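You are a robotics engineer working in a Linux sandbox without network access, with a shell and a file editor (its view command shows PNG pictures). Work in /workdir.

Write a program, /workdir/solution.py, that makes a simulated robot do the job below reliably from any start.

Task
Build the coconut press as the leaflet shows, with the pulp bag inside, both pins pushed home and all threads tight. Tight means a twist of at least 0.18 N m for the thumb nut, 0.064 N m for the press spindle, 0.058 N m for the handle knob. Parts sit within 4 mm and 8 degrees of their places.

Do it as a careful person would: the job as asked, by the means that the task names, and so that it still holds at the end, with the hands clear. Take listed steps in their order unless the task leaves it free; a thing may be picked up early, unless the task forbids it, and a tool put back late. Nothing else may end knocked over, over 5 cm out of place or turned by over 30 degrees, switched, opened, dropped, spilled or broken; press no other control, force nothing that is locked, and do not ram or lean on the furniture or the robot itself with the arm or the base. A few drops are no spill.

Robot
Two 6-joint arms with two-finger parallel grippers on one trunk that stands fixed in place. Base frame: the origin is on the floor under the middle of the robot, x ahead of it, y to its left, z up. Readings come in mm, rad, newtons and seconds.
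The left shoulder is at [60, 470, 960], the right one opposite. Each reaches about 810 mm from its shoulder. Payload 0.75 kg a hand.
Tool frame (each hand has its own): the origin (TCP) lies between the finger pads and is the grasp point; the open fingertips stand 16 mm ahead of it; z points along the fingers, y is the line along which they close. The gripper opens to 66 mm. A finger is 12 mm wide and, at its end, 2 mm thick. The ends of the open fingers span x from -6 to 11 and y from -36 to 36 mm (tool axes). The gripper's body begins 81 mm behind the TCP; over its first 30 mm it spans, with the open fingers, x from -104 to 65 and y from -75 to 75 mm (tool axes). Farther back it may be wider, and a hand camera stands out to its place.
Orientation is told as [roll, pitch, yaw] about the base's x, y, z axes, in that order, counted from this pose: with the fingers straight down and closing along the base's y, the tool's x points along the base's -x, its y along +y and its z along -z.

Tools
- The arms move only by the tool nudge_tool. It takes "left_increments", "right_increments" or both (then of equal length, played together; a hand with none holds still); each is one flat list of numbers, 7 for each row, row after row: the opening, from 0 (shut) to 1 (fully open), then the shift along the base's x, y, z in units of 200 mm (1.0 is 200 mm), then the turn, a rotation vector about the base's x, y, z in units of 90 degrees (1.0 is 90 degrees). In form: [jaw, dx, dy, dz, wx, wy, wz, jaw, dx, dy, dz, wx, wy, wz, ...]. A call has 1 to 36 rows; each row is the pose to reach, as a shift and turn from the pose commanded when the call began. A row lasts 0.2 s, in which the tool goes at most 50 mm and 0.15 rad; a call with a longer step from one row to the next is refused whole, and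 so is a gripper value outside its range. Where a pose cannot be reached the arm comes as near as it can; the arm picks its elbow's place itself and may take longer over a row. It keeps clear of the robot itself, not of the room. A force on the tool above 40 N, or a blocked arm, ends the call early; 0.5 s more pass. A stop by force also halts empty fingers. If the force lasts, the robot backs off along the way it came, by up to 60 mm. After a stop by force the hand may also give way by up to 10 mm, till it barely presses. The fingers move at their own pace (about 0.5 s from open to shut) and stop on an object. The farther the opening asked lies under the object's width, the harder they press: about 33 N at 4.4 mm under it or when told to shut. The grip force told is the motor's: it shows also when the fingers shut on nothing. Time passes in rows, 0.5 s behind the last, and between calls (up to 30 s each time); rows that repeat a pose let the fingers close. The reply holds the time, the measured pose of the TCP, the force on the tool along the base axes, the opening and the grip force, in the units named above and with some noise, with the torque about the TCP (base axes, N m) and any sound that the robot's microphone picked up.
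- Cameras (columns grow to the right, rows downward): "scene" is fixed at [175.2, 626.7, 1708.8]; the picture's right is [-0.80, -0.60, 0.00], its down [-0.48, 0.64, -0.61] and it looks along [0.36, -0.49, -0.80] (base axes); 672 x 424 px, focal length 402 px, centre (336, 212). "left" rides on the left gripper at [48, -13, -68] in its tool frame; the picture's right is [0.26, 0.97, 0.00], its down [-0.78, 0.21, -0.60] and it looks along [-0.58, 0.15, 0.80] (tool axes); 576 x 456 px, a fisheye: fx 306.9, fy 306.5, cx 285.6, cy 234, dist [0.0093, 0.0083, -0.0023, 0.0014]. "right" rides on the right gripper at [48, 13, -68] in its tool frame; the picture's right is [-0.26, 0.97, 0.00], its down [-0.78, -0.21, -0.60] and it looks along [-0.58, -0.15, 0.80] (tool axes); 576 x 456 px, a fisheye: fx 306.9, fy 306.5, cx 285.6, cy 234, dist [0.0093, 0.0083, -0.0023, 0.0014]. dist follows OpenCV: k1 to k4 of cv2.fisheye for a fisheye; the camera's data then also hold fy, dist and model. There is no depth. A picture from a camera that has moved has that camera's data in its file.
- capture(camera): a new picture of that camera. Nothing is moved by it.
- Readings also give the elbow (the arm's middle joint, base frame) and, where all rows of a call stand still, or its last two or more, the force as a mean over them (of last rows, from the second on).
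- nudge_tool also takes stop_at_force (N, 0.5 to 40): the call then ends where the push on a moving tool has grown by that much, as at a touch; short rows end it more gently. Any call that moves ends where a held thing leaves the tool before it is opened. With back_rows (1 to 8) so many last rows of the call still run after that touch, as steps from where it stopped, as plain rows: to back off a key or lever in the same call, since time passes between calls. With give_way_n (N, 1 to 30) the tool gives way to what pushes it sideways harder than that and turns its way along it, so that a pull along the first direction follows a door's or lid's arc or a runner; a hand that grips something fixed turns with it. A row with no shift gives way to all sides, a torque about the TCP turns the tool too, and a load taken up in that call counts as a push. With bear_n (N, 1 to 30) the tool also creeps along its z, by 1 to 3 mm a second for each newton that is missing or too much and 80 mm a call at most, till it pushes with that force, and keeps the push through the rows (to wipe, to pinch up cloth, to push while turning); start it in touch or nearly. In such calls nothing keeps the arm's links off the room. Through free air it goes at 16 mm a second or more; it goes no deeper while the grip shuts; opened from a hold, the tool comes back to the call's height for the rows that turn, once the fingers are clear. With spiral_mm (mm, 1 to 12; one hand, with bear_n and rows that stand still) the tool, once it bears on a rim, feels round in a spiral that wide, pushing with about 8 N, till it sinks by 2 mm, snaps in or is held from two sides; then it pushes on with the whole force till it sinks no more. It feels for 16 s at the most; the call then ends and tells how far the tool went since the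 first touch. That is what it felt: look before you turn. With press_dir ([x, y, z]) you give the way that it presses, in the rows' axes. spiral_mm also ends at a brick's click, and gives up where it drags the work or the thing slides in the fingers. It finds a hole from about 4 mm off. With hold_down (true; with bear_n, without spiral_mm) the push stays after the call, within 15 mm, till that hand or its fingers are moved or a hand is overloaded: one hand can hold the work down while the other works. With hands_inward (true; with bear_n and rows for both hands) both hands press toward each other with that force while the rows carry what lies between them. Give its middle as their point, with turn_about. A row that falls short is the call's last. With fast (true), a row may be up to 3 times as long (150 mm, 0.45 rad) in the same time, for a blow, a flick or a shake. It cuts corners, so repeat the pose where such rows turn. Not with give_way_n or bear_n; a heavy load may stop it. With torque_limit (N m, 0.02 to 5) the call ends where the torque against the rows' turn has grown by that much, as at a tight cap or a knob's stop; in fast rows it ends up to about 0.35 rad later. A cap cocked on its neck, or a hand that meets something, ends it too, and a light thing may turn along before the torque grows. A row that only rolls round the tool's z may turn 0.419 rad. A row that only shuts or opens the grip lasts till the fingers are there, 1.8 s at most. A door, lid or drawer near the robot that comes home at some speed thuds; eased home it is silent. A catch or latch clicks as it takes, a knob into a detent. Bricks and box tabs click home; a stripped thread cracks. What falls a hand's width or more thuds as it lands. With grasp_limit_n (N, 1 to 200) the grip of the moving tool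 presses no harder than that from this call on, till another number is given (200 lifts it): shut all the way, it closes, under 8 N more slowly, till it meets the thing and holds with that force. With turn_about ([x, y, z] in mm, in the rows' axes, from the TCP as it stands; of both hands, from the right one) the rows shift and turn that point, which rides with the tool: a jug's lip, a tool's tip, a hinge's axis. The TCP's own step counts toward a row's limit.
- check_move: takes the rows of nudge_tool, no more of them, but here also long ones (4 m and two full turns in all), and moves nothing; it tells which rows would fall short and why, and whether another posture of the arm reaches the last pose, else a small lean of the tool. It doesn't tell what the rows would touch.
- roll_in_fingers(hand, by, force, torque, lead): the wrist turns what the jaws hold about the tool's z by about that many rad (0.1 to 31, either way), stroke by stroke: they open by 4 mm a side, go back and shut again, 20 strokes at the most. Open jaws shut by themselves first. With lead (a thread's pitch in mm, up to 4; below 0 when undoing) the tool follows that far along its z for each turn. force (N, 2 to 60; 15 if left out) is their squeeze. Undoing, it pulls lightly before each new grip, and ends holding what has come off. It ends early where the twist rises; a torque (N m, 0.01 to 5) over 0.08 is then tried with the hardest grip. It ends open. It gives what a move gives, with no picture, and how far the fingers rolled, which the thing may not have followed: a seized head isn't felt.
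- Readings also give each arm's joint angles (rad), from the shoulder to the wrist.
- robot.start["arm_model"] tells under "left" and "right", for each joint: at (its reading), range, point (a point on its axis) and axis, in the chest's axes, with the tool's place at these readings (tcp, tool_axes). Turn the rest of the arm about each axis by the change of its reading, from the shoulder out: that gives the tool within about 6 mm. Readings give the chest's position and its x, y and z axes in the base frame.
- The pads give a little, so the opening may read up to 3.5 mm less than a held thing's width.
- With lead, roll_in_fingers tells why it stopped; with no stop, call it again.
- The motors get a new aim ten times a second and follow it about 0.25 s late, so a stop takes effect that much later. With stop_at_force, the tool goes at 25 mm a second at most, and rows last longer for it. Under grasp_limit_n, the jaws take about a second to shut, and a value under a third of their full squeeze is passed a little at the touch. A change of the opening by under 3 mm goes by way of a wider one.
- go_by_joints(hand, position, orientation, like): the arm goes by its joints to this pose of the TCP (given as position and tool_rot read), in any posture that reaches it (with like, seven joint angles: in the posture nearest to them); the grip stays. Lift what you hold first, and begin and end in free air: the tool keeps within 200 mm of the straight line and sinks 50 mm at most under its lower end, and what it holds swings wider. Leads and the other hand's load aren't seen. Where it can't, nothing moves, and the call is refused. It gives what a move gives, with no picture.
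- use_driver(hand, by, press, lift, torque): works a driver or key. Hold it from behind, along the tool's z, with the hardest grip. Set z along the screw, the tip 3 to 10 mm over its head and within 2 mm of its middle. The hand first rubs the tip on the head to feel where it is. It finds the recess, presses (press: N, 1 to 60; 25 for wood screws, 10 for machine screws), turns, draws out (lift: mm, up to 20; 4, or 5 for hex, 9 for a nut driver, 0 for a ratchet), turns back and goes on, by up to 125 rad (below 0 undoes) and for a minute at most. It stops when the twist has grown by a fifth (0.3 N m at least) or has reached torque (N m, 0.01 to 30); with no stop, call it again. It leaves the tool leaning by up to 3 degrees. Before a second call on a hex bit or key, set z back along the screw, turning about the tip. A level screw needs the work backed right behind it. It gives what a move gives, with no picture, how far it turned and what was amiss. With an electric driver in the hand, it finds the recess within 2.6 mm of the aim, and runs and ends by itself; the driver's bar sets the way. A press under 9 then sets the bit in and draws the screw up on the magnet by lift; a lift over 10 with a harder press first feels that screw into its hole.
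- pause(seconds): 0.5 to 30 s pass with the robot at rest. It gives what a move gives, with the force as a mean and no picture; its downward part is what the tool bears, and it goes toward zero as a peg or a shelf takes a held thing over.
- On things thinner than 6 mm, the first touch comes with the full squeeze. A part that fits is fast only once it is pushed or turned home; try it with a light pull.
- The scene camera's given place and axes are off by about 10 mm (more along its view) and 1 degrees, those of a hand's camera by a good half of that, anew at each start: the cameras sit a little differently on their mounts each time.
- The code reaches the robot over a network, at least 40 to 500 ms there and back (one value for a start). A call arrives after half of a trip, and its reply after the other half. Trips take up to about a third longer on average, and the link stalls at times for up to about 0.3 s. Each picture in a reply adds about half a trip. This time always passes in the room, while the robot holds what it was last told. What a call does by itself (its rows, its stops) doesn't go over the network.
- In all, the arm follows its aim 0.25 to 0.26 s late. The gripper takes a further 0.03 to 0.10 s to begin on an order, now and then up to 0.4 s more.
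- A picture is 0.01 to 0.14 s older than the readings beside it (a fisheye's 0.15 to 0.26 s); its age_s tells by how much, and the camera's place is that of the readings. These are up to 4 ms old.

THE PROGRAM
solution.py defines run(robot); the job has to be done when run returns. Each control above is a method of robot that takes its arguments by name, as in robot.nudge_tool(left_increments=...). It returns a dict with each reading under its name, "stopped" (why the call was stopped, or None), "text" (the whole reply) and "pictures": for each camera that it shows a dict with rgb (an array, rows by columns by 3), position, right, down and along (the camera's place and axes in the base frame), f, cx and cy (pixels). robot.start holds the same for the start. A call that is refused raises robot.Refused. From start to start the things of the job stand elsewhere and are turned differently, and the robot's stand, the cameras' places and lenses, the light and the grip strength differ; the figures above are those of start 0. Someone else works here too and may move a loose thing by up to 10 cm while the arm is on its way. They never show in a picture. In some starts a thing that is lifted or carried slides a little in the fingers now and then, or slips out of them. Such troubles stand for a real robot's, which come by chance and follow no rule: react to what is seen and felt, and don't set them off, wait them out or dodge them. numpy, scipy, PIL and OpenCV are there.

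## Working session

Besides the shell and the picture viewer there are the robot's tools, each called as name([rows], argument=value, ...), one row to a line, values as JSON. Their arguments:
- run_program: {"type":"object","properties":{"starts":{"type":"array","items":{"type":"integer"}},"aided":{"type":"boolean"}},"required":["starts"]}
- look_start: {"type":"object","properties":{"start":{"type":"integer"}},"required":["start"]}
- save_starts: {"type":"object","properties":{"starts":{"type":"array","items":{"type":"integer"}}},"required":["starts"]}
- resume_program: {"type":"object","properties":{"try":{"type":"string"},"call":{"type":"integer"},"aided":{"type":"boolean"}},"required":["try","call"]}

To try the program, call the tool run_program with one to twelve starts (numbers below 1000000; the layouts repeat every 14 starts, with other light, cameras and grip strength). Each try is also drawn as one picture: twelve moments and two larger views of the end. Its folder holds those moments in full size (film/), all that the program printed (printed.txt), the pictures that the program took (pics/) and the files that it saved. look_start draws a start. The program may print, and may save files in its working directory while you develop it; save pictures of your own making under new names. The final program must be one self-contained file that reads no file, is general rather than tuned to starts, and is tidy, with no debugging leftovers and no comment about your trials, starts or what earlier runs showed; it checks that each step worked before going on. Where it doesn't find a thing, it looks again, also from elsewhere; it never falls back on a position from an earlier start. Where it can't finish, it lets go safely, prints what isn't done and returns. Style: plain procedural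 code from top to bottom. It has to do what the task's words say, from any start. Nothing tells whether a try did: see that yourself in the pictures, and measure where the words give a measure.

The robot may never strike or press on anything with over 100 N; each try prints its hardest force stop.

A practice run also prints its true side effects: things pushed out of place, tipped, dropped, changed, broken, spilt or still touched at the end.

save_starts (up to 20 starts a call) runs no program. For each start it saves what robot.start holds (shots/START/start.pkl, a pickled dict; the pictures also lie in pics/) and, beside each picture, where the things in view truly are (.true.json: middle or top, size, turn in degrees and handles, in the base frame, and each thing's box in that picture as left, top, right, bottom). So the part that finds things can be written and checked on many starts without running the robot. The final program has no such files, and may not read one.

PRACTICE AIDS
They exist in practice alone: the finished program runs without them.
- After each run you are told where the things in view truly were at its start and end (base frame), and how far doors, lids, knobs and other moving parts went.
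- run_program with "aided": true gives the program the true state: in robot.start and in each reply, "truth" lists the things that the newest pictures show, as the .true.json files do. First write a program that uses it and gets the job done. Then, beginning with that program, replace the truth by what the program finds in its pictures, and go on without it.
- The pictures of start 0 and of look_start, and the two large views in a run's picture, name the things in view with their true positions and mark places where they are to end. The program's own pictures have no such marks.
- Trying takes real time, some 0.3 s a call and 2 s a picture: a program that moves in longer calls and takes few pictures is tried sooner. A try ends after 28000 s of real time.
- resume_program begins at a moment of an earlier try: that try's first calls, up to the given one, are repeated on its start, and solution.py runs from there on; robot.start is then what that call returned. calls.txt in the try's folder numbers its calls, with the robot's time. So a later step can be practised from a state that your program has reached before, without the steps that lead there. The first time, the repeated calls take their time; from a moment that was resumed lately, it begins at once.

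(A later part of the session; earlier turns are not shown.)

run_program(starts=[28,29,30,31,32,33,34,35,37,38,40,41], aided=true)

```text
start 28: the program ran to its end; ended at 815 s after 322 calls; force stops 1, the hardest at 40 N; side effects: none; picture: runs/027_start28/film.png
truly, at the start (base frame, mm): press base middle [609.0, 31.0, 775.0], turned 7.0 degrees; square column middle [626.0, -292.0, 839.0], turned -90.0 degrees; locking pin middle [451.0, -262.0, 766.0], turned -90.0 degrees; thick washer middle [700.0, -364.0, 753.0], turned -147.0 degrees; square column middle [626.0, -362.0, 839.0], turned -90.0 degrees; locking pin middle [451.0, -318.0, 766.0], turned -90.0 degrees; thick washer middle [435.0, -2.0, 743.0], turned 174.0 degrees; milk cup middle [381.0, 415.0, 762.0], turned -155.0 degrees; little sieve middle [497.0, 500.0, 752.0], turned 132.0 degrees; spouted pan middle [643.0, 459.0, 759.0], turned 151.0 degrees; drain dish middle [654.0, 244.0, 763.0], turned -90.0 degrees; perforated barrel middle [494.0, 241.0, 785.0], turned 2.0 degrees; pulp bag middle [423.0, 84.0, 767.0], turned -179.0 degrees; pressure disc middle [481.0, 403.0, 770.0], turned -90.0 degrees; cross bar middle [753.0, -333.0, 755.0], turned -60.0 degrees; turning handle middle [564.0, -341.0, 764.0], turned 71.0 degrees
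truly, at the end (base frame, mm): press base middle [512.0, 29.0, 775.0], turned 17.0 degrees; square column middle [594.0, 89.0, 849.0], turned 17.0 degrees; locking pin middle [451.0, -262.0, 766.0], turned -89.0 degrees; thick washer middle [700.0, -364.0, 753.0], turned -147.0 degrees; square column middle [412.0, 33.0, 849.0], turned -73.0 degrees; locking pin middle [451.0, -317.0, 766.0], turned -91.0 degrees; thick washer middle [381.0, 133.0, 743.0], turned 99.0 degrees; milk cup middle [381.0, 415.0, 762.0], turned -155.0 degrees; little sieve middle [497.0, 500.0, 752.0], turned 132.0 degrees; spouted pan middle [643.0, 459.0, 759.0], turned 151.0 degrees; drain dish middle [654.0, 244.0, 763.0], turned -90.0 degrees; perforated barrel middle [494.0, 241.0, 785.0], turned 2.0 degrees; pulp bag middle [445.0, -184.0, 777.0], turned -134.0 degrees; pressure disc middle [481.0, 403.0, 770.0], turned -90.0 degrees; cross bar middle [753.0, -333.0, 755.0], turned -60.0 degrees; turning handle middle [564.0, -341.0, 764.0], turned 71.0 degrees
Failed: no hand can take the pin 1 to its place @ run:4 go:96 persist:2002 persist:1998 build_in:1972 install:1892 fetch:1861

start 29: the program ran to its end; ended at 1166 s after 446 calls; force stops 0; side effects: pr pin is still touched; picture: runs/027_start29/film.png
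truly, at the start (base frame, mm): press base middle [516.0, 42.0, 775.0], turned -90.0 degrees; square column middle [576.0, -292.0, 839.0], turned -90.0 degrees; locking pin middle [401.0, -262.0, 766.0], turned -90.0 degrees; thick washer middle [373.0, -406.0, 750.0], turned -167.0 degrees; square column middle [576.0, -362.0, 839.0], turned -90.0 degrees; locking pin middle [401.0, -318.0, 766.0], turned -90.0 degrees; thick washer middle [387.0, -299.0, 753.0], turned -89.0 degrees; milk cup middle [369.0, 61.0, 756.0], turned -83.0 degrees; little sieve middle [451.0, 500.0, 752.0], turned -160.0 degrees; spouted pan middle [601.0, 409.0, 759.0], turned -106.0 degrees; drain dish middle [604.0, 244.0, 763.0], turned -90.0 degrees; perforated barrel middle [349.0, 245.0, 785.0], turned -161.0 degrees; pulp bag middle [335.0, -128.0, 776.0], turned 160.0 degrees; pressure disc middle [339.0, 385.0, 769.0], turned 7.0 degrees; cross bar middle [680.0, -151.0, 755.0], turned -85.0 degrees; turning handle middle [311.0, -288.0, 746.0], turned 86.0 degrees
truly, at the end (base frame, mm): press base middle [433.0, 21.0, 775.0], turned -84.0 degrees; square column middle [455.0, 119.0, 849.0], turned -84.0 degrees; locking pin middle [403.0, 114.0, 784.0], turned -85.0 degrees; thick washer middle [373.0, -406.0, 750.0], turned -167.0 degrees; square column middle [475.0, -70.0, 849.0], turned -84.0 degrees; locking pin middle [400.0, -318.0, 766.0], turned -92.0 degrees; thick washer middle [387.0, -299.0, 753.0], turned -89.0 degrees; milk cup middle [458.0, 216.0, 766.0], turned -38.0 degrees; little sieve middle [451.0, 500.0, 752.0], turned -160.0 degrees; spouted pan middle [601.0, 409.0, 759.0], turned -106.0 degrees; drain dish middle [604.0, 244.0, 763.0],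 turned -90.0 degrees; perforated barrel middle [349.0, 245.0, 785.0], turned -161.0 degrees; pulp bag middle [395.0, -182.0, 777.0], turned 86.0 degrees; pressure disc middle [339.0, 385.0, 769.0], turned 7.0 degrees; cross bar middle [680.0, -151.0, 754.0], turned -86.0 degrees; turning handle middle [311.0, -288.0, 746.0], turned 86.0 degrees
Failed: the place for the pin 1 was not seen @ run:4 go:96 persist:2002 persist:1998 build_in:1972 install:1893 hover:1564

start 30: the program ran to its end; ended at 1174 s after 417 calls; force stops 0; side effects: pr pin is still touched; picture: runs/027_start30/film.png
truly, at the start (base frame, mm): press base middle [514.0, 15.0, 775.0], turned -88.0 degrees; square column middle [576.0, -292.0, 839.0], turned -90.0 degrees; locking pin middle [401.0, -262.0, 766.0], turned -90.0 degrees; thick washer middle [398.0, -417.0, 743.0], turned -69.0 degrees; square column middle [576.0, -362.0, 839.0], turned -90.0 degrees; locking pin middle [401.0, -318.0, 766.0], turned -90.0 degrees; thick washer middle [470.0, -277.0, 753.0], turned 84.0 degrees; milk cup middle [329.0, 419.0, 761.0], turned -155.0 degrees; little sieve middle [331.0, 216.0, 758.0], turned 79.0 degrees; spouted pan middle [568.0, 454.0, 757.0], turned 162.0 degrees; drain dish middle [614.0, 264.0, 763.0], turned -154.0 degrees; perforated barrel middle [445.0, 214.0, 785.0], turned 123.0 degrees; pulp bag middle [340.0, -14.0, 767.0], turned -152.0 degrees; pressure disc middle [431.0, 388.0, 770.0], turned -91.0 degrees; cross bar middle [446.0, -425.0, 753.0], turned -176.0 degrees; turning handle middle [466.0, -264.0, 762.0], turned 82.0 degrees
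truly, at the end (base frame, mm): press base middle [438.0, 1.0, 775.0], turned -91.0 degrees; square column middle [473.0, 96.0, 849.0], turned -91.0 degrees; locking pin middle [400.0, -263.0, 766.0], turned -90.0 degrees; square column middle [469.0, -94.0, 849.0], turned -91.0 degrees; locking pin middle [415.0, -93.0, 783.0], turned -91.0 degrees; milk cup middle [329.0, 419.0, 761.0], turned -155.0 degrees; little sieve middle [331.0, 216.0, 758.0], turned 79.0 degrees; spouted pan middle [568.0, 454.0, 757.0], turned 162.0 degrees; drain dish middle [614.0, 264.0, 763.0], turned -154.0 degrees; perforated barrel middle [445.0, 214.0, 785.0], turned 123.0 degrees; pulp bag middle [392.0, -181.0, 777.0], turned -77.0 degrees; pressure disc middle [431.0, 388.0, 770.0], turned -91.0 degrees; cross bar middle [446.0, -425.0, 753.0], turned -176.0 degrees; turning handle middle [465.0, -265.0, 762.0], turned 83.0 degrees; thumb nut middle [690.0, -286.0, 747.0], turned 54.0 degrees; thumb nut middle [635.0, -438.0, 747.0], turned 52.0 degrees
Failed: the place for the pin 1 was not seen @ run:4 go:96 persist:2002 persist:1998 build_in:1972 install:1893 hover:1564

start 31: the program ran to its end; ended at 3395 s after 1566 calls; force stops 2, the hardest at 40 N; side effects: none; picture: runs/027_start31/film.png
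truly, at the start (base frame, mm): press base middle [511.0, 28.0, 775.0], turned -90.0 degrees; square column middle [576.0, -292.0, 839.0], turned -90.0 degrees; locking pin middle [401.0, -262.0, 766.0], turned -90.0 degrees; thick washer middle [643.0, -270.0, 753.0], turned 51.0 degrees; square column middle [576.0, -362.0, 839.0], turned -90.0 degrees; locking pin middle [401.0, -318.0, 766.0], turned -90.0 degrees; thick washer middle [624.0, -394.0, 753.0], turned 145.0 degrees; milk cup middle [369.0, 319.0, 766.0], turned -1.0 degrees; little sieve middle [367.0, 240.0, 762.0], turned -59.0 degrees; spouted pan middle [591.0, 455.0, 759.0], turned -96.0 degrees; drain dish middle [605.0, 248.0, 763.0], turned -89.0 degrees; perforated barrel middle [479.0, 239.0, 785.0], turned -89.0 degrees; pulp bag middle [398.0, -174.0, 777.0], turned -90.0 degrees; pressure disc middle [382.0, 482.0, 766.0], turned 61.0 degrees; cross bar middle [693.0, -266.0, 760.0], turned 65.0 degrees; turning handle middle [491.0, -176.0, 756.0], turned -116.0 degrees
truly, at the end (base frame, mm): press base middle [437.0, 0.0, 775.0], turned -94.0 degrees; square column middle [476.0, 92.0, 849.0], turned -96.0 degrees; locking pin middle [466.0, 93.0, 786.0], turned 82.0 degrees; thick washer middle [476.0, 92.0, 919.0], turned 125.0 degrees; square column middle [464.0, -97.0, 849.0], turned -96.0 degrees; locking pin middle [454.0, -96.0, 786.0], turned -93.0 degrees; thick washer middle [464.0, -97.0, 919.0], turned 159.0 degrees; milk cup middle [375.0, 3.0, 767.0], turned -64.0 degrees; little sieve middle [375.0, 3.0, 783.0], turned -92.0 degrees; spouted pan middle [456.0, -3.0, 813.0], turned -94.0 degrees; drain dish middle [471.0, -5.0, 821.0], turned -80.0 degrees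; perforated barrel middle [471.0, -5.0, 847.0], turned -62.0 degrees; pulp bag middle [473.0, -4.0, 839.0], turned -152.0 degrees; pressure disc middle [471.0, -4.0, 872.0], turned -90.0 degrees; cross bar middle [470.0, -3.0, 907.0], turned 86.0 degrees; turning handle middle [470.0, -3.0, 961.0], turned -155.0 degrees

start 32: the program ran to its end; ended at 1082 s after 516 calls; force stops 0; side effects: none; picture: runs/027_start32/film.png
truly, at the start (base frame, mm): press base middle [526.0, -8.0, 775.0], turned 95.0 degrees; square column middle [526.0, -342.0, 839.0], turned -90.0 degrees; locking pin middle [351.0, -312.0, 766.0], turned -90.0 degrees; thick washer middle [301.0, -116.0, 743.0], turned -62.0 degrees; square column middle [526.0, -412.0, 839.0], turned -90.0 degrees; locking pin middle [351.0, -368.0, 766.0], turned -90.0 degrees; thick washer middle [434.0, -337.0, 753.0], turned -33.0 degrees; milk cup middle [281.0, 238.0, 762.0], turned 0.0 degrees; little sieve middle [283.0, 64.0, 752.0], turned -45.0 degrees; spouted pan middle [517.0, 361.0, 759.0], turned -2.0 degrees; drain dish middle [554.0, 194.0, 763.0], turned -90.0 degrees; perforated barrel middle [428.0, 188.0, 785.0], turned -90.0 degrees; pulp bag middle [364.0, -201.0, 777.0], turned -7.0 degrees; pressure disc middle [384.0, 425.0, 767.0], turned 130.0 degrees; cross bar middle [650.0, -320.0, 749.0], turned 95.0 degrees; turning handle middle [443.0, -421.0, 761.0], turned 133.0 degrees
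truly, at the end (base frame, mm): press base middle [443.0, -34.0, 775.0], turned 91.0 degrees; square column middle [408.0, 60.0, 849.0], turned -89.0 degrees; locking pin middle [417.0, 61.0, 786.0], turned 90.0 degrees; thick washer middle [301.0, -116.0, 743.0], turned -62.0 degrees; square column middle [411.0, -129.0, 849.0], turned -89.0 degrees; locking pin middle [420.0, -129.0, 786.0], turned 90.0 degrees; thick washer middle [434.0, -337.0, 753.0], turned -33.0 degrees; milk cup middle [280.0, 224.0, 762.0], turned 6.0 degrees; little sieve middle [283.0, 64.0, 752.0], turned -45.0 degrees; spouted pan middle [513.0, 370.0, 759.0], turned -1.0 degrees; drain dish middle [553.0, 204.0, 763.0], turned -89.0 degrees; perforated barrel middle [614.0, 41.0, 775.0], turned -29.0 degrees; pulp bag middle [363.0, -202.0, 777.0], turned -7.0 degrees; pressure disc middle [379.0, 432.0, 767.0], turned 130.0 degrees; cross bar middle [650.0, -320.0, 749.0], turned 95.0 degrees; turning handle middle [443.0, -422.0, 761.0], turned 133.0 degrees
Failed: the fingers missed the cup @ run:4 go:96 persist:2002 persist:1998 build_in:1972 install:1892 fetch:1858 pick:1436 grip:1402

start 33: the program ran to its end; ended at 2852 s after 1391 calls; force stops 4, the hardest at 40 N; side effects: none; picture: runs/027_start33/film.png
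truly, at the start (base frame, mm): press base middle [461.0, 28.0, 775.0], turned -91.0 degrees; square column middle [526.0, -292.0, 839.0], turned -90.0 degrees; locking pin middle [351.0, -262.0, 766.0], turned -90.0 degrees; thick washer middle [488.0, -262.0, 753.0], turned -33.0 degrees; square column middle [526.0, -362.0, 839.0], turned -90.0 degrees; locking pin middle [351.0, -318.0, 766.0], turned -90.0 degrees; thick washer middle [490.0, -317.0, 753.0], turned 41.0 degrees; milk cup middle [288.0, 76.0, 756.0], turned -21.0 degrees; little sieve middle [395.0, 482.0, 752.0], turned 21.0 degrees; spouted pan middle [526.0, 415.0, 759.0], turned -170.0 degrees; drain dish middle [554.0, 244.0, 763.0], turned -90.0 degrees; perforated barrel middle [428.0, 238.0, 785.0], turned -90.0 degrees; pulp bag middle [372.0, -162.0, 777.0], turned -35.0 degrees; pressure disc middle [349.0, 347.0, 770.0], turned -81.0 degrees; cross bar middle [570.0, -315.0, 766.0], turned 90.0 degrees; turning handle middle [682.0, -279.0, 746.0], turned -51.0 degrees
truly, at the end (base frame, mm): press base middle [385.0, 13.0, 775.0], turned -87.0 degrees; square column middle [413.0, 110.0, 849.0], turned 90.0 degrees; locking pin middle [404.0, 109.0, 786.0], turned -84.0 degrees; square column middle [423.0, -80.0, 849.0], turned -90.0 degrees; locking pin middle [413.0, -81.0, 786.0], turned -87.0 degrees; thick washer middle [423.0, -80.0, 919.0], turned -48.0 degrees; milk cup middle [323.0, 9.0, 767.0], turned -47.0 degrees; little sieve middle [323.0, 8.0, 783.0], turned 129.0 degrees; spouted pan middle [404.0, 14.0, 813.0], turned -89.0 degrees; drain dish middle [419.0, 14.0, 821.0], turned -56.0 degrees; perforated barrel middle [421.0, 14.0, 847.0], turned -58.0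 degrees; pulp bag middle [421.0, 16.0, 839.0], turned -111.0 degrees; pressure disc middle [420.0, 13.0, 872.0], turned 10.0 degrees; cross bar middle [419.0, 15.0, 907.0], turned 93.0 degrees; turning handle middle [419.0, 15.0, 961.0], turned 8.0 degrees; thumb nut middle [413.0, 110.0, 929.0], turned -109.0 degrees

start 34: the program ran to its end; ended at 1625 s after 787 calls; force stops 1, the hardest at 40 N; side effects: none; picture: runs/027_start34/film.png
truly, at the start (base frame, mm): press base middle [484.0, -22.0, 775.0], turned -3.0 degrees; square column middle [526.0, -342.0, 839.0], turned -90.0 degrees; locking pin middle [351.0, -312.0, 766.0], turned -90.0 degrees; thick washer middle [264.0, -345.0, 743.0], turned -70.0 degrees; square column middle [526.0, -412.0, 839.0], turned -90.0 degrees; locking pin middle [351.0, -368.0, 766.0], turned -90.0 degrees; thick washer middle [315.0, 26.0, 743.0], turned 141.0 degrees; milk cup middle [458.0, 446.0, 756.0], turned -69.0 degrees; little sieve middle [300.0, 110.0, 757.0], turned -171.0 degrees; spouted pan middle [534.0, 340.0, 759.0], turned -90.0 degrees; drain dish middle [554.0, 194.0, 763.0], turned -90.0 degrees; perforated barrel middle [428.0, 188.0, 785.0], turned -90.0 degrees; pulp bag middle [448.0, -198.0, 777.0], turned -130.0 degrees; pressure disc middle [285.0, 317.0, 768.0], turned -8.0 degrees; cross bar middle [659.0, -367.0, 761.0], turned -171.0 degrees; turning handle middle [337.0, -484.0, 753.0], turned -82.0 degrees
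truly, at the end (base frame, mm): press base middle [407.0, -17.0, 775.0], turned 8.0 degrees; square column middle [497.0, 29.0, 849.0], turned 8.0 degrees; locking pin middle [499.0, 20.0, 786.0], turned 10.0 degrees; thick washer middle [264.0, -345.0, 743.0], turned -70.0 degrees; square column middle [308.0, 3.0, 849.0], turned -171.0 degrees; locking pin middle [310.0, -6.0, 786.0], turned 10.0 degrees; thick washer middle [315.0, 229.0, 753.0], turned 96.0 degrees; milk cup middle [417.0, -79.0, 767.0], turned -61.0 degrees; little sieve middle [417.0, -81.0, 783.0], turned -145.0 degrees; spouted pan middle [534.0, 340.0, 759.0], turned -90.0 degrees; drain dish middle [554.0, 194.0, 763.0], turned -90.0 degrees; perforated barrel middle [428.0, 188.0, 785.0], turned -90.0 degrees; pulp bag middle [448.0, -198.0, 777.0], turned -130.0 degrees; pressure disc middle [285.0, 317.0, 768.0], turned -8.0 degrees; cross bar middle [659.0, -367.0, 761.0], turned -171.0 degrees; turning handle middle [337.0, -484.0, 752.0], turned -82.0 degrees
Failed: the sieve was not found @ run:4 go:96 persist:2002 persist:1997

start 35: the program ran to its end; ended at 1212 s after 560 calls; force stops 2, the hardest at 40 N; side effects: none; picture: runs/027_start35/film.png
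truly, at the start (base frame, mm): press base middle [511.0, 28.0, 775.0], turned -90.0 degrees; square column middle [576.0, -292.0, 839.0], turned -90.0 degrees; locking pin middle [401.0, -262.0, 766.0], turned -90.0 degrees; thick washer middle [651.0, 78.0, 743.0], turned 94.0 degrees; square column middle [576.0, -362.0, 839.0], turned -90.0 degrees; locking pin middle [401.0, -318.0, 766.0], turned -90.0 degrees; thick washer middle [644.0, -433.0, 743.0], turned 124.0 degrees; milk cup middle [330.0, 350.0, 761.0], turned 45.0 degrees; little sieve middle [362.0, 28.0, 752.0], turned -24.0 degrees; spouted pan middle [590.0, 467.0, 760.0], turned 49.0 degrees; drain dish middle [612.0, 258.0, 763.0], turned -87.0 degrees; perforated barrel middle [409.0, 224.0, 785.0], turned -96.0 degrees; pulp bag middle [331.0, -176.0, 775.0], turned 62.0 degrees; pressure disc middle [359.0, 480.0, 767.0], turned -66.0 degrees; cross bar middle [727.0, -227.0, 755.0], turned -136.0 degrees; turning handle middle [550.0, -448.0, 752.0], turned -109.0 degrees
truly, at the end (base frame, mm): press base middle [438.0, 29.0, 775.0], turned -81.0 degrees; square column middle [455.0, 128.0, 849.0], turned -80.0 degrees; locking pin middle [428.0, -7.0, 759.0], turned 85.0 degrees; thick washer middle [651.0, 78.0, 743.0], turned 94.0 degrees; square column middle [486.0, -59.0, 849.0], turned -81.0 degrees; locking pin middle [400.0, -318.0, 766.0], turned -90.0 degrees; thick washer middle [644.0, -433.0, 743.0], turned 124.0 degrees; milk cup middle [330.0, 350.0, 761.0], turned 45.0 degrees; little sieve middle [439.0, -175.0, 762.0], turned 36.0 degrees; spouted pan middle [590.0, 467.0, 760.0], turned 49.0 degrees; drain dish middle [612.0, 258.0, 763.0], turned -87.0 degrees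; perforated barrel middle [409.0, 224.0, 785.0], turned -96.0 degrees; pulp bag middle [331.0, -176.0, 775.0], turned 62.0 degrees; pressure disc middle [359.0, 480.0, 767.0], turned -66.0 degrees; cross bar middle [727.0, -227.0, 755.0], turned -136.0 degrees; turning handle middle [550.0, -448.0, 752.0], turned -109.0 degrees
Failed: the pin 1 was not found @ run:4 go:96 persist:2002 persist:1997

start 37: the program ran to its end; ended at 1355 s after 595 calls; force stops 0; side effects: pr bag is still touched; picture: runs/027_start37/film.png
truly, at the start (base frame, mm): press base middle [505.0, 53.0, 775.0], turned 3.0 degrees; square column middle [576.0, -292.0, 839.0], turned -90.0 degrees; locking pin middle [401.0, -262.0, 766.0], turned -90.0 degrees; thick washer middle [614.0, -345.0, 753.0], turned -163.0 degrees; square column middle [576.0, -362.0, 839.0], turned -90.0 degrees; locking pin middle [401.0, -318.0, 766.0], turned -90.0 degrees; thick washer middle [543.0, -130.0, 753.0], turned -179.0 degrees; milk cup middle [354.0, 299.0, 766.0], turned -129.0 degrees; little sieve middle [336.0, 146.0, 752.0], turned 168.0 degrees; spouted pan middle [570.0, 442.0, 759.0], turned 24.0 degrees; drain dish middle [604.0, 244.0, 763.0], turned -90.0 degrees; perforated barrel middle [478.0, 238.0, 785.0], turned -90.0 degrees; pulp bag middle [398.0, -174.0, 777.0], turned -90.0 degrees; pressure disc middle [352.0, 457.0, 769.0], turned 161.0 degrees; cross bar middle [672.0, -178.0, 763.0], turned 169.0 degrees; turning handle middle [511.0, -327.0, 764.0], turned -90.0 degrees
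truly, at the end (base frame, mm): press base middle [454.0, 29.0, 775.0], turned 17.0 degrees; square column middle [535.0, 89.0, 849.0], turned 17.0 degrees; locking pin middle [538.0, 80.0, 786.0], turned 18.0 degrees; square column middle [353.0, 34.0, 849.0], turned -163.0 degrees; locking pin middle [357.0, 25.0, 786.0], turned 17.0 degrees; thick washer middle [542.0, -132.0, 753.0], turned -179.0 degrees; milk cup middle [472.0, -30.0, 767.0], turned -83.0 degrees; little sieve middle [472.0, -30.0, 783.0], turned -145.0 degrees; spouted pan middle [450.0, 47.0, 813.0], turned 21.0 degrees; drain dish middle [444.0, 62.0, 821.0], turned -115.0 degrees; perforated barrel middle [445.0, 61.0, 847.0], turned -102.0 degrees; pulp bag middle [444.0, 63.0, 915.0], turned -168.0 degrees; pressure disc middle [352.0, 457.0, 769.0], turned 161.0 degrees; cross bar middle [672.0, -178.0, 763.0], turned 169.0 degrees; turning handle middle [512.0, -329.0, 764.0], turned -90.0 degrees; thumb nut middle [663.0, 128.0, 747.0], turned 172.0 degrees
Failed: the place for the bag was not seen @ run:4 go:96 persist:2002 persist:1998 build_in:1972 install:1893 hover:1564

start 38: the program ran to its end; ended at 1452 s after 552 calls; force stops 0; side effects: pr pin is still touched; picture: runs/027_start38/film.png
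truly, at the start (base frame, mm): press base middle [516.0, 14.0, 775.0], turned -92.0 degrees; square column middle [576.0, -292.0, 839.0], turned -90.0 degrees; locking pin middle [401.0, -262.0, 766.0], turned -90.0 degrees; thick washer middle [444.0, -327.0, 753.0], turned 120.0 degrees; square column middle [576.0, -362.0, 839.0], turned -90.0 degrees; locking pin middle [401.0, -318.0, 766.0], turned -90.0 degrees; thick washer middle [465.0, -180.0, 753.0], turned 62.0 degrees; milk cup middle [384.0, 306.0, 766.0], turned -90.0 degrees; little sieve middle [352.0, 100.0, 752.0], turned 178.0 degrees; spouted pan middle [587.0, 463.0, 758.0], turned 30.0 degrees; drain dish middle [604.0, 244.0, 763.0], turned -90.0 degrees; perforated barrel middle [478.0, 238.0, 785.0], turned -90.0 degrees; pulp bag middle [347.0, -124.0, 777.0], turned -100.0 degrees; pressure disc middle [386.0, 414.0, 770.0], turned -71.0 degrees; cross bar middle [721.0, -179.0, 754.0], turned 125.0 degrees; turning handle middle [520.0, -469.0, 746.0], turned -175.0 degrees
truly, at the end (base frame, mm): press base middle [440.0, 19.0, 775.0], turned -89.0 degrees; square column middle [471.0, 115.0, 849.0], turned -89.0 degrees; locking pin middle [462.0, 115.0, 786.0], turned -85.0 degrees; thick washer middle [443.0, -330.0, 753.0], turned 120.0 degrees; square column middle [476.0, -76.0, 849.0], turned -89.0 degrees; locking pin middle [415.0, -71.0, 782.0], turned -85.0 degrees; thick washer middle [464.0, -183.0, 753.0], turned 61.0 degrees; milk cup middle [384.0, 306.0, 766.0], turned -90.0 degrees; little sieve middle [385.0, 221.0, 762.0], turned 178.0 degrees; spouted pan middle [587.0, 463.0, 758.0], turned 30.0 degrees; drain dish middle [604.0, 244.0, 763.0], turned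 -90.0 degrees; perforated barrel middle [478.0, 238.0, 785.0], turned -90.0 degrees; pulp bag middle [395.0, -171.0, 777.0], turned -162.0 degrees; pressure disc middle [386.0, 414.0, 770.0], turned -71.0 degrees; cross bar middle [721.0, -179.0, 754.0], turned 125.0 degrees; turning handle middle [520.0, -469.0, 746.0], turned -175.0 degrees
Failed: the pin 2 does not go in @ run:4 go:96 persist:2002 persist:1998 build_in:1972 install:1900 slide_in:1605

start 40: the program ran to its end; ended at 3449 s after 1724 calls; force stops 4, the hardest at 40 N; side effects: none; picture: runs/027_start40/film.png
truly, at the start (base frame, mm): press base middle [461.0, -22.0, 775.0], turned -90.0 degrees; square column middle [526.0, -342.0, 839.0], turned -90.0 degrees; locking pin middle [351.0, -312.0, 766.0], turned -90.0 degrees; thick washer middle [484.0, -521.0, 743.0], turned -70.0 degrees; square column middle [526.0, -412.0, 839.0], turned -90.0 degrees; locking pin middle [351.0, -368.0, 766.0], turned -90.0 degrees; thick washer middle [427.0, -513.0, 743.0], turned -23.0 degrees; milk cup middle [300.0, 245.0, 766.0], turned -178.0 degrees; little sieve middle [352.0, 447.0, 752.0], turned -10.0 degrees; spouted pan middle [522.0, 413.0, 758.0], turned -106.0 degrees; drain dish middle [566.0, 205.0, 763.0], turned -83.0 degrees; perforated barrel middle [428.0, 188.0, 785.0], turned -90.0 degrees; pulp bag middle [323.0, -481.0, 773.0], turned -51.0 degrees; pressure disc middle [294.0, 71.0, 760.0], turned -75.0 degrees; cross bar middle [591.0, -312.0, 767.0], turned -90.0 degrees; turning handle middle [685.0, -260.0, 746.0], turned 50.0 degrees
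truly, at the end (base frame, mm): press base middle [386.0, -44.0, 775.0], turned -93.0 degrees; square column middle [424.0, 48.0, 849.0], turned -95.0 degrees; locking pin middle [414.0, 49.0, 786.0], turned -93.0 degrees; thick washer middle [412.0, -142.0, 919.0], turned 31.0 degrees; square column middle [413.0, -142.0, 849.0], turned -96.0 degrees; locking pin middle [403.0, -140.0, 786.0], turned -89.0 degrees; milk cup middle [323.0, -42.0, 767.0], turned -45.0 degrees; little sieve middle [323.0, -42.0, 783.0], turned -148.0 degrees; spouted pan middle [406.0, -46.0, 813.0], turned -90.0 degrees; drain dish middle [419.0, -45.0, 821.0], turned -81.0 degrees; perforated barrel middle [420.0, -43.0, 847.0], turned -23.0 degrees; pulp bag middle [422.0, -45.0, 839.0], turned 127.0 degrees; pressure disc middle [421.0, -45.0, 872.0], turned -74.0 degrees; cross bar middle [419.0, -47.0, 907.0], turned -93.0 degrees; turning handle middle [419.0, -47.0, 961.0], turned 91.0 degrees; thumb nut middle [424.0, 48.0, 929.0], turned 129.0 degrees

start 41: the program ran to its end; ended at 1460 s after 661 calls; force stops 0; side effects: pr bar is still touched; picture: runs/027_start41/film.png
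truly, at the start (base frame, mm): press base middle [519.0, -39.0, 775.0], turned 0.0 degrees; square column middle [526.0, -342.0, 839.0], turned -90.0 degrees; locking pin middle [351.0, -312.0, 766.0], turned -90.0 degrees; square column middle [526.0, -412.0, 839.0], turned -90.0 degrees; locking pin middle [351.0, -368.0, 766.0], turned -90.0 degrees; thick washer middle [450.0, -584.0, 743.0], turned 170.0 degrees; milk cup middle [306.0, 266.0, 766.0], turned -83.0 degrees; little sieve middle [310.0, 71.0, 752.0], turned 44.0 degrees; spouted pan middle [554.0, 371.0, 759.0], turned 103.0 degrees; drain dish middle [554.0, 194.0, 763.0], turned -90.0 degrees; perforated barrel middle [428.0, 188.0, 785.0], turned -90.0 degrees; pulp bag middle [348.0, -224.0, 777.0], turned -90.0 degrees; pressure disc middle [298.0, 368.0, 770.0], turned 150.0 degrees; cross bar middle [672.0, -274.0, 749.0], turned 104.0 degrees; turning handle middle [602.0, -459.0, 754.0], turned 7.0 degrees; thumb nut middle [305.0, -54.0, 747.0], turned -119.0 degrees
truly, at the end (base frame, mm): press base middle [459.0, -54.0, 775.0], turned 2.0 degrees; square column middle [553.0, -18.0, 849.0], turned 2.0 degrees; thick washer middle [628.0, -462.0, 743.0], turned -109.0 degrees; square column middle [363.0, -23.0, 849.0], turned -178.0 degrees; locking pin middle [363.0, -33.0, 786.0], turned 1.0 degrees; thick washer middle [450.0, -584.0, 743.0], turned 170.0 degrees; little sieve middle [462.0, -113.0, 783.0], turned 45.0 degrees; spouted pan middle [460.0, -34.0, 813.0], turned 2.0 degrees; drain dish middle [458.0, -20.0, 821.0], turned -72.0 degrees; perforated barrel middle [460.0, -19.0, 847.0], turned 167.0 degrees; pulp bag middle [460.0, -17.0, 839.0], turned 14.0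 degrees; pressure disc middle [461.0, -21.0, 872.0], turned -135.0 degrees; cross bar middle [669.0, -274.0, 785.0], turned 103.0 degrees; turning handle middle [601.0, -460.0, 753.0], turned 10.0 degrees; thumb nut middle [305.0, -54.0, 747.0], turned -119.0 degrees; thumb nut middle [487.0, -363.0, 757.0], turned 95.0 degrees
Failed: the bar cannot be put in as it is held @ run:4 go:96 persist:2002 persist:1998 build_in:1972 install:1893 hover:1553
```

```bash
cd /workdir/dev; ./R 027 1300; cat v.py
```

```text
== 027_start28
<88 clear bag> <113 clear washer 2> <137 clear knob> ~~~<178 TEXT stopped in row 7 (left hand): the force on the tool passed its limit at 40 N (the> <178 STOPPED stopped in row 7 (left hand): the force on the tool passed its limit at 40 N (> <196 LOCATE base 0.74 [561.8 32.9 741. ] 1.00> <222 LOCATE base 0.72 [515.8 30.1 741.5] 1.00> column1@273 ~column2@312 <312 FAILED no hand can take the pin 1 to its place> <314 FAILED no hand can take the pin 1 to its place> <316 FAILED no hand can take the pin 1 to its place> <318 FAILED no hand can take the pin 1 to its place> <320 FAILED no hand can take the pin 1 to its place> <322 FAILED no hand can take the pin 1 to its place>
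== 027_start29
<87 STOCK cup 0.40> <97 LOCATE cup 0.41 [375.6 60.3 739.5] 1.00> <106 LOCATE cup 0.26 [ 408.2 -287.3 744.1] 1.00> <106 clear cup> <129 clear bag> <152 clear nut 1> <182 clear knob> <237 LOCATE base 0.62 [488.9 18.3 741.5] 1.00> <262 LOCATE base 0.57 [438.6 20.1 740.9] 1.00> column1@316 column2@351 <367 FAILED the place for the pin 1 was not seen> <377 LOCATE base 0.57 [438.7 20.4 740.7] 1.00> <382 FAILED the place for the pin 1 was not seen> <394 LOCATE base 0.57 [438.3 20.5 741.1] 1.00> <398 FAILED the place for the pin 1 was not seen> <410 LOCATE base 0.57 [438.2 20.5 741.1] 1.00> <414 FAILED the place for the pin 1 was not seen> <426 LOCATE base 0.55 [438.2 20.2 741.2] 1.00> <430 FAILED the place for the pin 1 was not seen> <442 LOCATE base 0.54 [438.3 20.2 741. ] 1.00> <446 FAILED the place for the pin 1 was not seen>
== 027_start30
<87 STOCK washer 1 0.33> <87 STOCK washer 2 0.25> <98 LOCATE washer 1 0.29 [ 597.7 -114.7 738.1] 1.00> <109 LOCATE washer 1 0.23 [ 442.6 -116.1 741.3] 0.97> <120 LOCATE washer 1 0.28 [ 593.9 -114.8 740.8] 1.00> <131 LOCATE washer 2 0.26 [ 597.5 -114.5 736.7] 1.00> <141 LOCATE washer 2 0.31 [ 647.6 -421.4 740. ] 0.99> <152 LOCATE washer 2 0.24 [ 454.6 -115.9 739.2] 0.97> <152 clear bag> <208 LOCATE base 0.68 [481.8 17.2 740.8] 1.00> <233 LOCATE base 0.63 [438.1 -1.5 740.3] 1.00> column1@273 column2@328 <343 FAILED the place for the pin 1 was not seen> <352 LOCATE base 0.71 [438. -1.2 741.1] 1.00> <355 FAILED the place for the pin 1 was not seen> <366 LOCATE base 0.74 [438.1 -1.2 741. ] 1.00> <369 FAILED the place for the pin 1 was not seen> <382 LOCATE base 0.69 [437.9 -1.4 741.1] 1.00> <385 FAILED the place for the pin 1 was not seen> <398 LOCATE base 0.69 [438. -1.5 740.9] 1.00> <401 FAILED the place for the pin 1 was not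 seen> <414 LOCATE base 0.68 [438.1 -1.4 740.9] 1.00> <417 FAILED the place for the pin 1 was not seen>
== 027_start31
<87 clear nut 1> <137 LOCATE base 0.64 [486.4 27.1 740.7] 1.00> <161 LOCATE base 0.63 [442. 4.5 740.7] 1.00> ~~column1@199 column2@252 pin1@283 pin2@332 cup@355 sieve@379 pan@406 dish@433(2.1,0.7,0) barrel@463 bag@497 ~~~disc@533(1.7,0.0,1) <544 TEXT stopped in row 5 (right hand): the force on the tool passed its limit at 40 N (th> <544 STOPPED stopped in row 5 (right hand): the force on the tool passed its limit at 40 N > <546 TEXT stopped in row 5 (right hand): the force on the tool passed its limit at 40 N (th> <546 STOPPED stopped in row 5 (right hand): the force on the tool passed its limit at 40 N > <547 FAILED the right arm was stopped on its way> ~bar@581 washer1@614 washer2@644 nut1@673(1.2,6.4,1) <798 TIGHT nut 1 True 1.52 -0.65 0.02> nut2@824(1.0,5.8,0) <950 TIGHT nut 2 True 0.46 -1.43 0.01> spindle@981(0.5,17.1,1) <1210 TIGHT spindle True 1.05 0.81 0.01> handle@1250 ~knob@1283(1.3,4.9,1) <1560 TIGHT hard 35:2 80:15 115:4 160:3 198:-1 237:13 277:2 316:22 353:13 396:32 437:-4 474> <1565 TIGHT knob True 1.78 -0.09 0.01>
== 027_start32
<86 STOCK cup 0.42> <94 LOCATE cup 0.52 [283.4 240.5 747. ] 0.96> <123 LOCATE base 0.68 [492.4 6.1 741.7] 1.00> <146 LOCATE base 0.61 [444.8 -29.5 741.1] 1.00> ~column1@183(0.8,-1.9,0) column2@224 <224 clear spindle> pin1@292(1.5,-1.5,1) <292 clear barrel> pin2@382(2.0,-1.0,1) <394 FAILED the fingers missed the cup> <404 LOCATE cup 0.48 [282.9 239.1 747.3] 0.96> <420 FAILED the fingers missed the cup> <430 LOCATE cup 0.53 [282.5 237.2 747.6] 0.96> <443 FAILED the fingers missed the cup> <453 LOCATE cup 0.48 [280.9 235.2 747.7] 0.96> <468 FAILED the fingers missed the cup> <478 LOCATE cup 0.47 [280.7 230.9 746.9] 0.96>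 <493 FAILED the fingers missed the cup> <503 LOCATE cup 0.50 [280.8 228.1 746.5] 0.96> <516 FAILED the fingers missed the cup>
== 027_start33
<86 STOCK cup 0.41> <96 LOCATE cup 0.46 [283.4 73.3 740.3] 1.00> <96 clear cup> <115 clear nut 1> <160 LOCATE base 0.67 [424.6 7.8 741.3] 1.00> <185 LOCATE base 0.61 [379.2 9.1 741.3] 1.00> column1@225 ~column2@261(0.7,-1.6,0) ~~~<303 TEXT stopped in row 17 (right hand): the force on the tool passed its limit at 40 N (t> <303 STOPPED stopped in row 17 (right hand): the force on the tool passed its limit at 40 N> ~<306 FAILED the pin 1 does not go in> pin1@328(1.0,2.1,0) <343 FAILED the place for the pin 2 was not seen> <353 LOCATE base 0.55 [379.2 10. 741.2] 1.00> <356 FAILED the place for the pin 2 was not seen> <368 LOCATE base 0.60 [379.7 10.1 741.3] 1.00> ~~~~<394 FAILED the pin 2 does not go in> ~pin2@425 cup@451(1.7,0.9,0) sieve@477(2.5,-0.7,0) pan@504 dish@530 barrel@563(1.8,1.3,0) bag@601 disc@635 bar@685 washer1@722 washer2@755 ~nut1@791(0.5,6.6,0) <919 TIGHT nut 1 True 1.79 -0.93 0.01> nut2@943(1.3,9.5,1) <1023 TIGHT nut 2 True 0.66 1.10 0.01> spindle@1058(0.5,16.7,0) <1129 TIGHT spindle True 0.42 1.77 0.01> <1145 TEXT stopped in row 5 (right hand): the force on the tool passed its limit at 40 N (t> <1145 STOPPED stopped in row 5 (right hand): the force on the tool passed its limit at 40 N> <1147 TEXT stopped in row 6 (right hand): the force on the tool passed its limit
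== 027_start34
<86 STOCK bar 0.40> <86 STOCK cup 0.43> <86 STOCK handle 0.42> <86 STOCK column 2 0.42> <97 LOCATE bar 0.69 [ 657.4 -365.1 755.2] 0.99> <106 LOCATE cup 0.41 [453.8 448.3 740.5] 1.00> <115 LOCATE handle 0.59 [ 332.8 -481.8 748.6] 0.99> <124 LOCATE column 2 0.66 [ 524.5 -410.8 750. ] 1.00> <124 clear washer 1> <149 clear spindle> <200 LOCATE base 0.62 [439.8 -18.3 741.5] 1.00> <227 LOCATE base 0.61 [404.8 -16.1 741.2] 1.00> ~column1@264 ~column2@302(1.6,-0.0,0) ~~<341 TEXT stopped in row 7 (right hand): the force on the tool passed its limit at 40 N (th> <341 STOPPED stopped in row 7 (right hand): the force on the tool passed its limit at 40 N > ~~<347 FAILED the pin 1 does not go in> pin1@374(0.5,1.9,1) pin2@404 <419 FAILED the place for the cup was not seen> <431 LOCATE base 0.60 [406.3 -15.4 740.9] 1.00> cup@454(4.7,4.5,9) <454 FAILED the cup does not sit in its place> <469 LOCATE cup 0.55 [417.1 -86.2 755.5] 0.99> cup@506 <521 FAILED the sieve slipped out of the fingers> <533 LOCATE sieve 0.26 [418.2 -75.5 744.3] 0.99> <582 FAILED the sieve was not found> <634 FAILED the sieve was not found> <685 FAILED the sieve was not found> <736 FAILED the sieve was not found> <787 FAILED the sieve was not found>
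== 027_start35
<86 STOCK cup 0.42> <94 LOCATE cup 0.46 [336.8 348.9 744.6] 0.97> <94 clear sieve> <126 TEXT stopped in row 7 (right hand): the force on the tool passed its limit at 40 N (th> <126 STOPPED stopped in row 7 (right hand): the force on the tool passed its limit at 40 N > <143 LOCATE base 0.65 [480.5 8.7 740.8] 1.00> <170 LOCATE base 0.59 [432.6 10.3 740.8] 1.00> column1@222(2.1,-1.8,0) column2@264(0.8,-1.5,0) <278 FAILED the place for the pin 1 was not seen> <288 LOCATE base 0.60 [432.6 10.6 741. ] 1.00> <289 TEXT stopped in row 26 (right hand): the force on the tool passed its limit at 40 N (t> <289 STOPPED stopped in row 26 (right hand): the force on the tool passed its limit at 40 N> <291 TEXT heard: thud> <291 TEXT stopped in row 5 (right hand): the held thing left the tool; the commanded pose i> <291 STOPPED stopped in row 5 (right hand): the held thing left the tool; the commanded pos> <292 FAILED the pin 1 slipped out of the fingers> <309 LOCATE pin 1 0.20 [504.3 -31.7 740. ] 0.97> <368 LOCATE pin 1 0.25 [ 474.1 -204.6 748.5] 0.08> <379 LOCATE pin 1 0.21 [ 408.7 -165.4 763.2] -0.09> <379 FAILED the pin 1 was not found> <438 LOCATE pin 1 0.29 [ 421.2 -208.5 753. ] 0.29> <438 FAILED the pin 1 was not found> <499 LOCATE pin 1 0.24 [ 422.3 -202.2 757.1] 0.26> <509 LOCATE pin 1 0.
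== 027_start37
<86 clear nut 1> <111 clear knob> <165 LOCATE base 0.67 [471.6 45.3 741.2] 1.00> <191 LOCATE base 0.70 [448.5 37.4 741. ] 1.00> column1@249(0.4,-1.7,0) column2@293(2.6,-1.1,0) pin1@331 ~pin2@366 cup@393 sieve@419 pan@444(1.4,1.8,1) dish@474 ~barrel@508 <522 FAILED the place for the bag was not seen> <531 LOCATE base 0.65 [448.4 38.9 741.4] 1.00> <534 FAILED the place for the bag was not seen> <546 LOCATE base 0.65 [448.2 39. 741.4] 1.00> <549 FAILED the place for the bag was not seen> <561 LOCATE base 0.64 [448.2 38.9 741.3] 1.00> <564 FAILED the place for the bag was not seen> <577 LOCATE base 0.63 [448.2 38.8 741.3] 1.00> <580 FAILED the place for the bag was not seen> <592 LOCATE base 0.67 [448.4 38.8 741.2] 1.00> <595 FAILED the place for the bag was not seen>
== 027_start38
<86 clear sieve> <107 clear bag> <121 TEXT stopped in row 11 (right hand): the held thing left the tool; the commanded pose > <121 STOPPED stopped in row 11 (right hand): the held thing left the tool; the commanded po> <122 FAILED the bag slipped out of the fingers> <134 LOCATE bag 0.62 [ 346.4 -122.1 748.6] 0.97> <134 clear bag> <159 clear nut 1> <207 LOCATE base 0.57 [485.2 8.4 740.5] 1.00> <230 LOCATE base 0.59 [442.1 22.1 740.7] 1.00> ~column1@283 ~column2@321 <335 FAILED the place for the pin 1 was not seen> <345 LOCATE base 0.54 [442. 22.8 740.6] 1.00> <347 TEXT right hand out of reach, approached as far as the arm can: row 29 (row 29: the ar> <347 STOPPED None ['right hand out of reach, approached as far as the arm can: row 29 (row > <348 TEXT right hand out of reach, approached as far as the arm can: row 1 (row 1: the arm > <348 STOPPED None ['right hand out of reach, approached as far as the arm can: row 1 (row 1> <348 FAILED the right arm was stopped on its way> <351 TEXT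 right hand out of reach, approached as far as the arm can: row 1 (row 1: the arm > <351 STOPPED None ['right hand out of reach, approached as far as the arm can: row 1 (row 1> <355 FAILED the place for the pin 1 was not seen> <368 LOCATE base 0.57 [441.9 22.5 740.9] 1.00> ~pin1@394(1.1,2.3,0) ~~~~<423 
== 027_start40
<87 clear disc> <141 LOCATE base 0.63 [430.6 -26. 741. ] 1.00> <165 LOCATE base 0.56 [386.2 -40.5 740.7] 1.00> column1@204 column2@238 ~~~~<271 FAILED the pin 1 does not go in> pin1@294 ~~~~<330 FAILED the pin 2 does not go in> pin2@367(0.7,2.0,1) cup@401 <403 FAILED the sieve is not where it was> <412 LOCATE sieve 0.68 [351.4 520.2 738.8] 1.00> sieve@442 pan@474(2.0,1.4,1) dish@503 ~barrel@540(3.5,1.1,1) <540 FAILED the barrel does not sit in its place> <553 LOCATE barrel 0.59 [420.8 -39.4 811.6] 1.00> ~~~~barrel@599(4.0,0.7,0) <599 FAILED the barrel does not sit in its place> <614 LOCATE barrel 0.57 [424.4 -42.9 811.6] 1.00> ~barrel@653(2.6,0.8,0) bag@698 disc@731 ~~~~<773 FAILED the bar does not go in> ~~~~<818 TEXT stopped in row 6 (right hand): the force on the tool passed its limit at 40 N (th> <818 STOPPED stopped in row 6 (right hand): the force on the tool passed its limit at 40 N > <819 FAILED the bar does not go in> <822 TEXT stopped in row 5 (right hand): the force on the tool passed its limit at 40 N (th> <822 STOPPED stopped in row 5 (right hand): the force on the tool passed its limit at 40 N > <824 TEXT stopped in row 5 (right hand): the force on the tool passed its limit at 40 N (th> <824 STOPPED stopped in row 5 (right hand): the force on the tool passed its lim
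== 027_start41
<87 STOCK dish 0.40> <87 STOCK washer 2 0.26> <96 LOCATE dish 0.58 [555.5 193.5 751.3] 1.00> <106 LOCATE washer 2 0.28 [679.5 90.1 742.4] 0.99> <115 LOCATE washer 2 0.22 [ 631.6 -436.6 738.2] 1.00> <142 LOCATE base 0.67 [479.3 -50.8 741.2] 1.00> <165 LOCATE base 0.65 [460.5 -54.4 741.4] 1.00> column1@196(2.2,2.1,1) ~column2@236 ~~~~<271 FAILED the pin 1 does not go in> pin1@302 ~pin2@336 cup@389 sieve@414(2.5,-0.3,0) pan@443(1.6,1.1,1) dish@476(1.9,0.9,0) <479 FAILED the barrel is not where it was> <491 LOCATE barrel 0.59 [419.4 269.2 750.5] 1.00> barrel@522(4.2,0.9,0) <522 FAILED the barrel does not sit in its place> <536 LOCATE barrel 0.67 [462.8 -24.7 813. ] 1.00> ~barrel@579(1.9,0.4,0) bag@615(2.6,-0.6,1) disc@646 <661 FAILED the bar cannot be put in as it is held> <661 FAILED the bar cannot be put in as it is held> <661 FAILED the bar cannot be put in as it is held> <661 FAILED the bar cannot be put in as it is held> <661 FAILED the bar cannot be put in as it is held> <661 FAILED the bar cannot be put in as it is held>
"""v.py run:calls ... [z=zoom] [r=row]: pictures of those calls with the fitted edges"""
from off import *
o=dict(a.split('=') for a in sys.argv[1:] if '=' in a);z=float(o.get('z',0));ims=[]
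for a in [a for a in sys.argv[1:] if ':' in a]:
  run,want=a.split(':');run=run.replace('_','_start')+'*'*('_' not in run);want=list(map(int,want.split(',')));n0=int(open(rundir(run)+'/n0').read())
  seen=[s for s in stream(rundir(run)+'/seen.pkl') if s[1] not in('fingers','rack','board')];last=None
  for n,(name,kw,r) in enumerate(calls(run,False),n0):
    if name=='capture': last=n,r['pictures'][kw['camera']]['rgb']
    if n in want:
        im=cv2.imdecode(last[1],1);k=z or .69;im=cv2.resize(im,None,fx=k,fy=k,interpolation=cv2.INTER_CUBIC if k>1 else cv2.INTER_AREA)
        for j,s in enumerate({s[1]:s for s in seen if s[0]==last[0]}.values()):
            for u in s[5][:9999*int(o.get('e',1))]: cv2.circle(im,tuple(np.int32(((u+.5)*k-.5)*8)),5,[(255,0,255),(0,90,255),(255,255,0),(255,0,0)][j%4],-1,cv2.LINE_AA,3)
        if z: im=cv2.getRectSubPix(im,(int(o.get('w',400)),int(o.get('h',330))),(float(o.get('c',286))*k,float(o.get('r',215))*k))
        ims.append(label(im,last[0]))
    if n>max(want): break
pack(ims)
```

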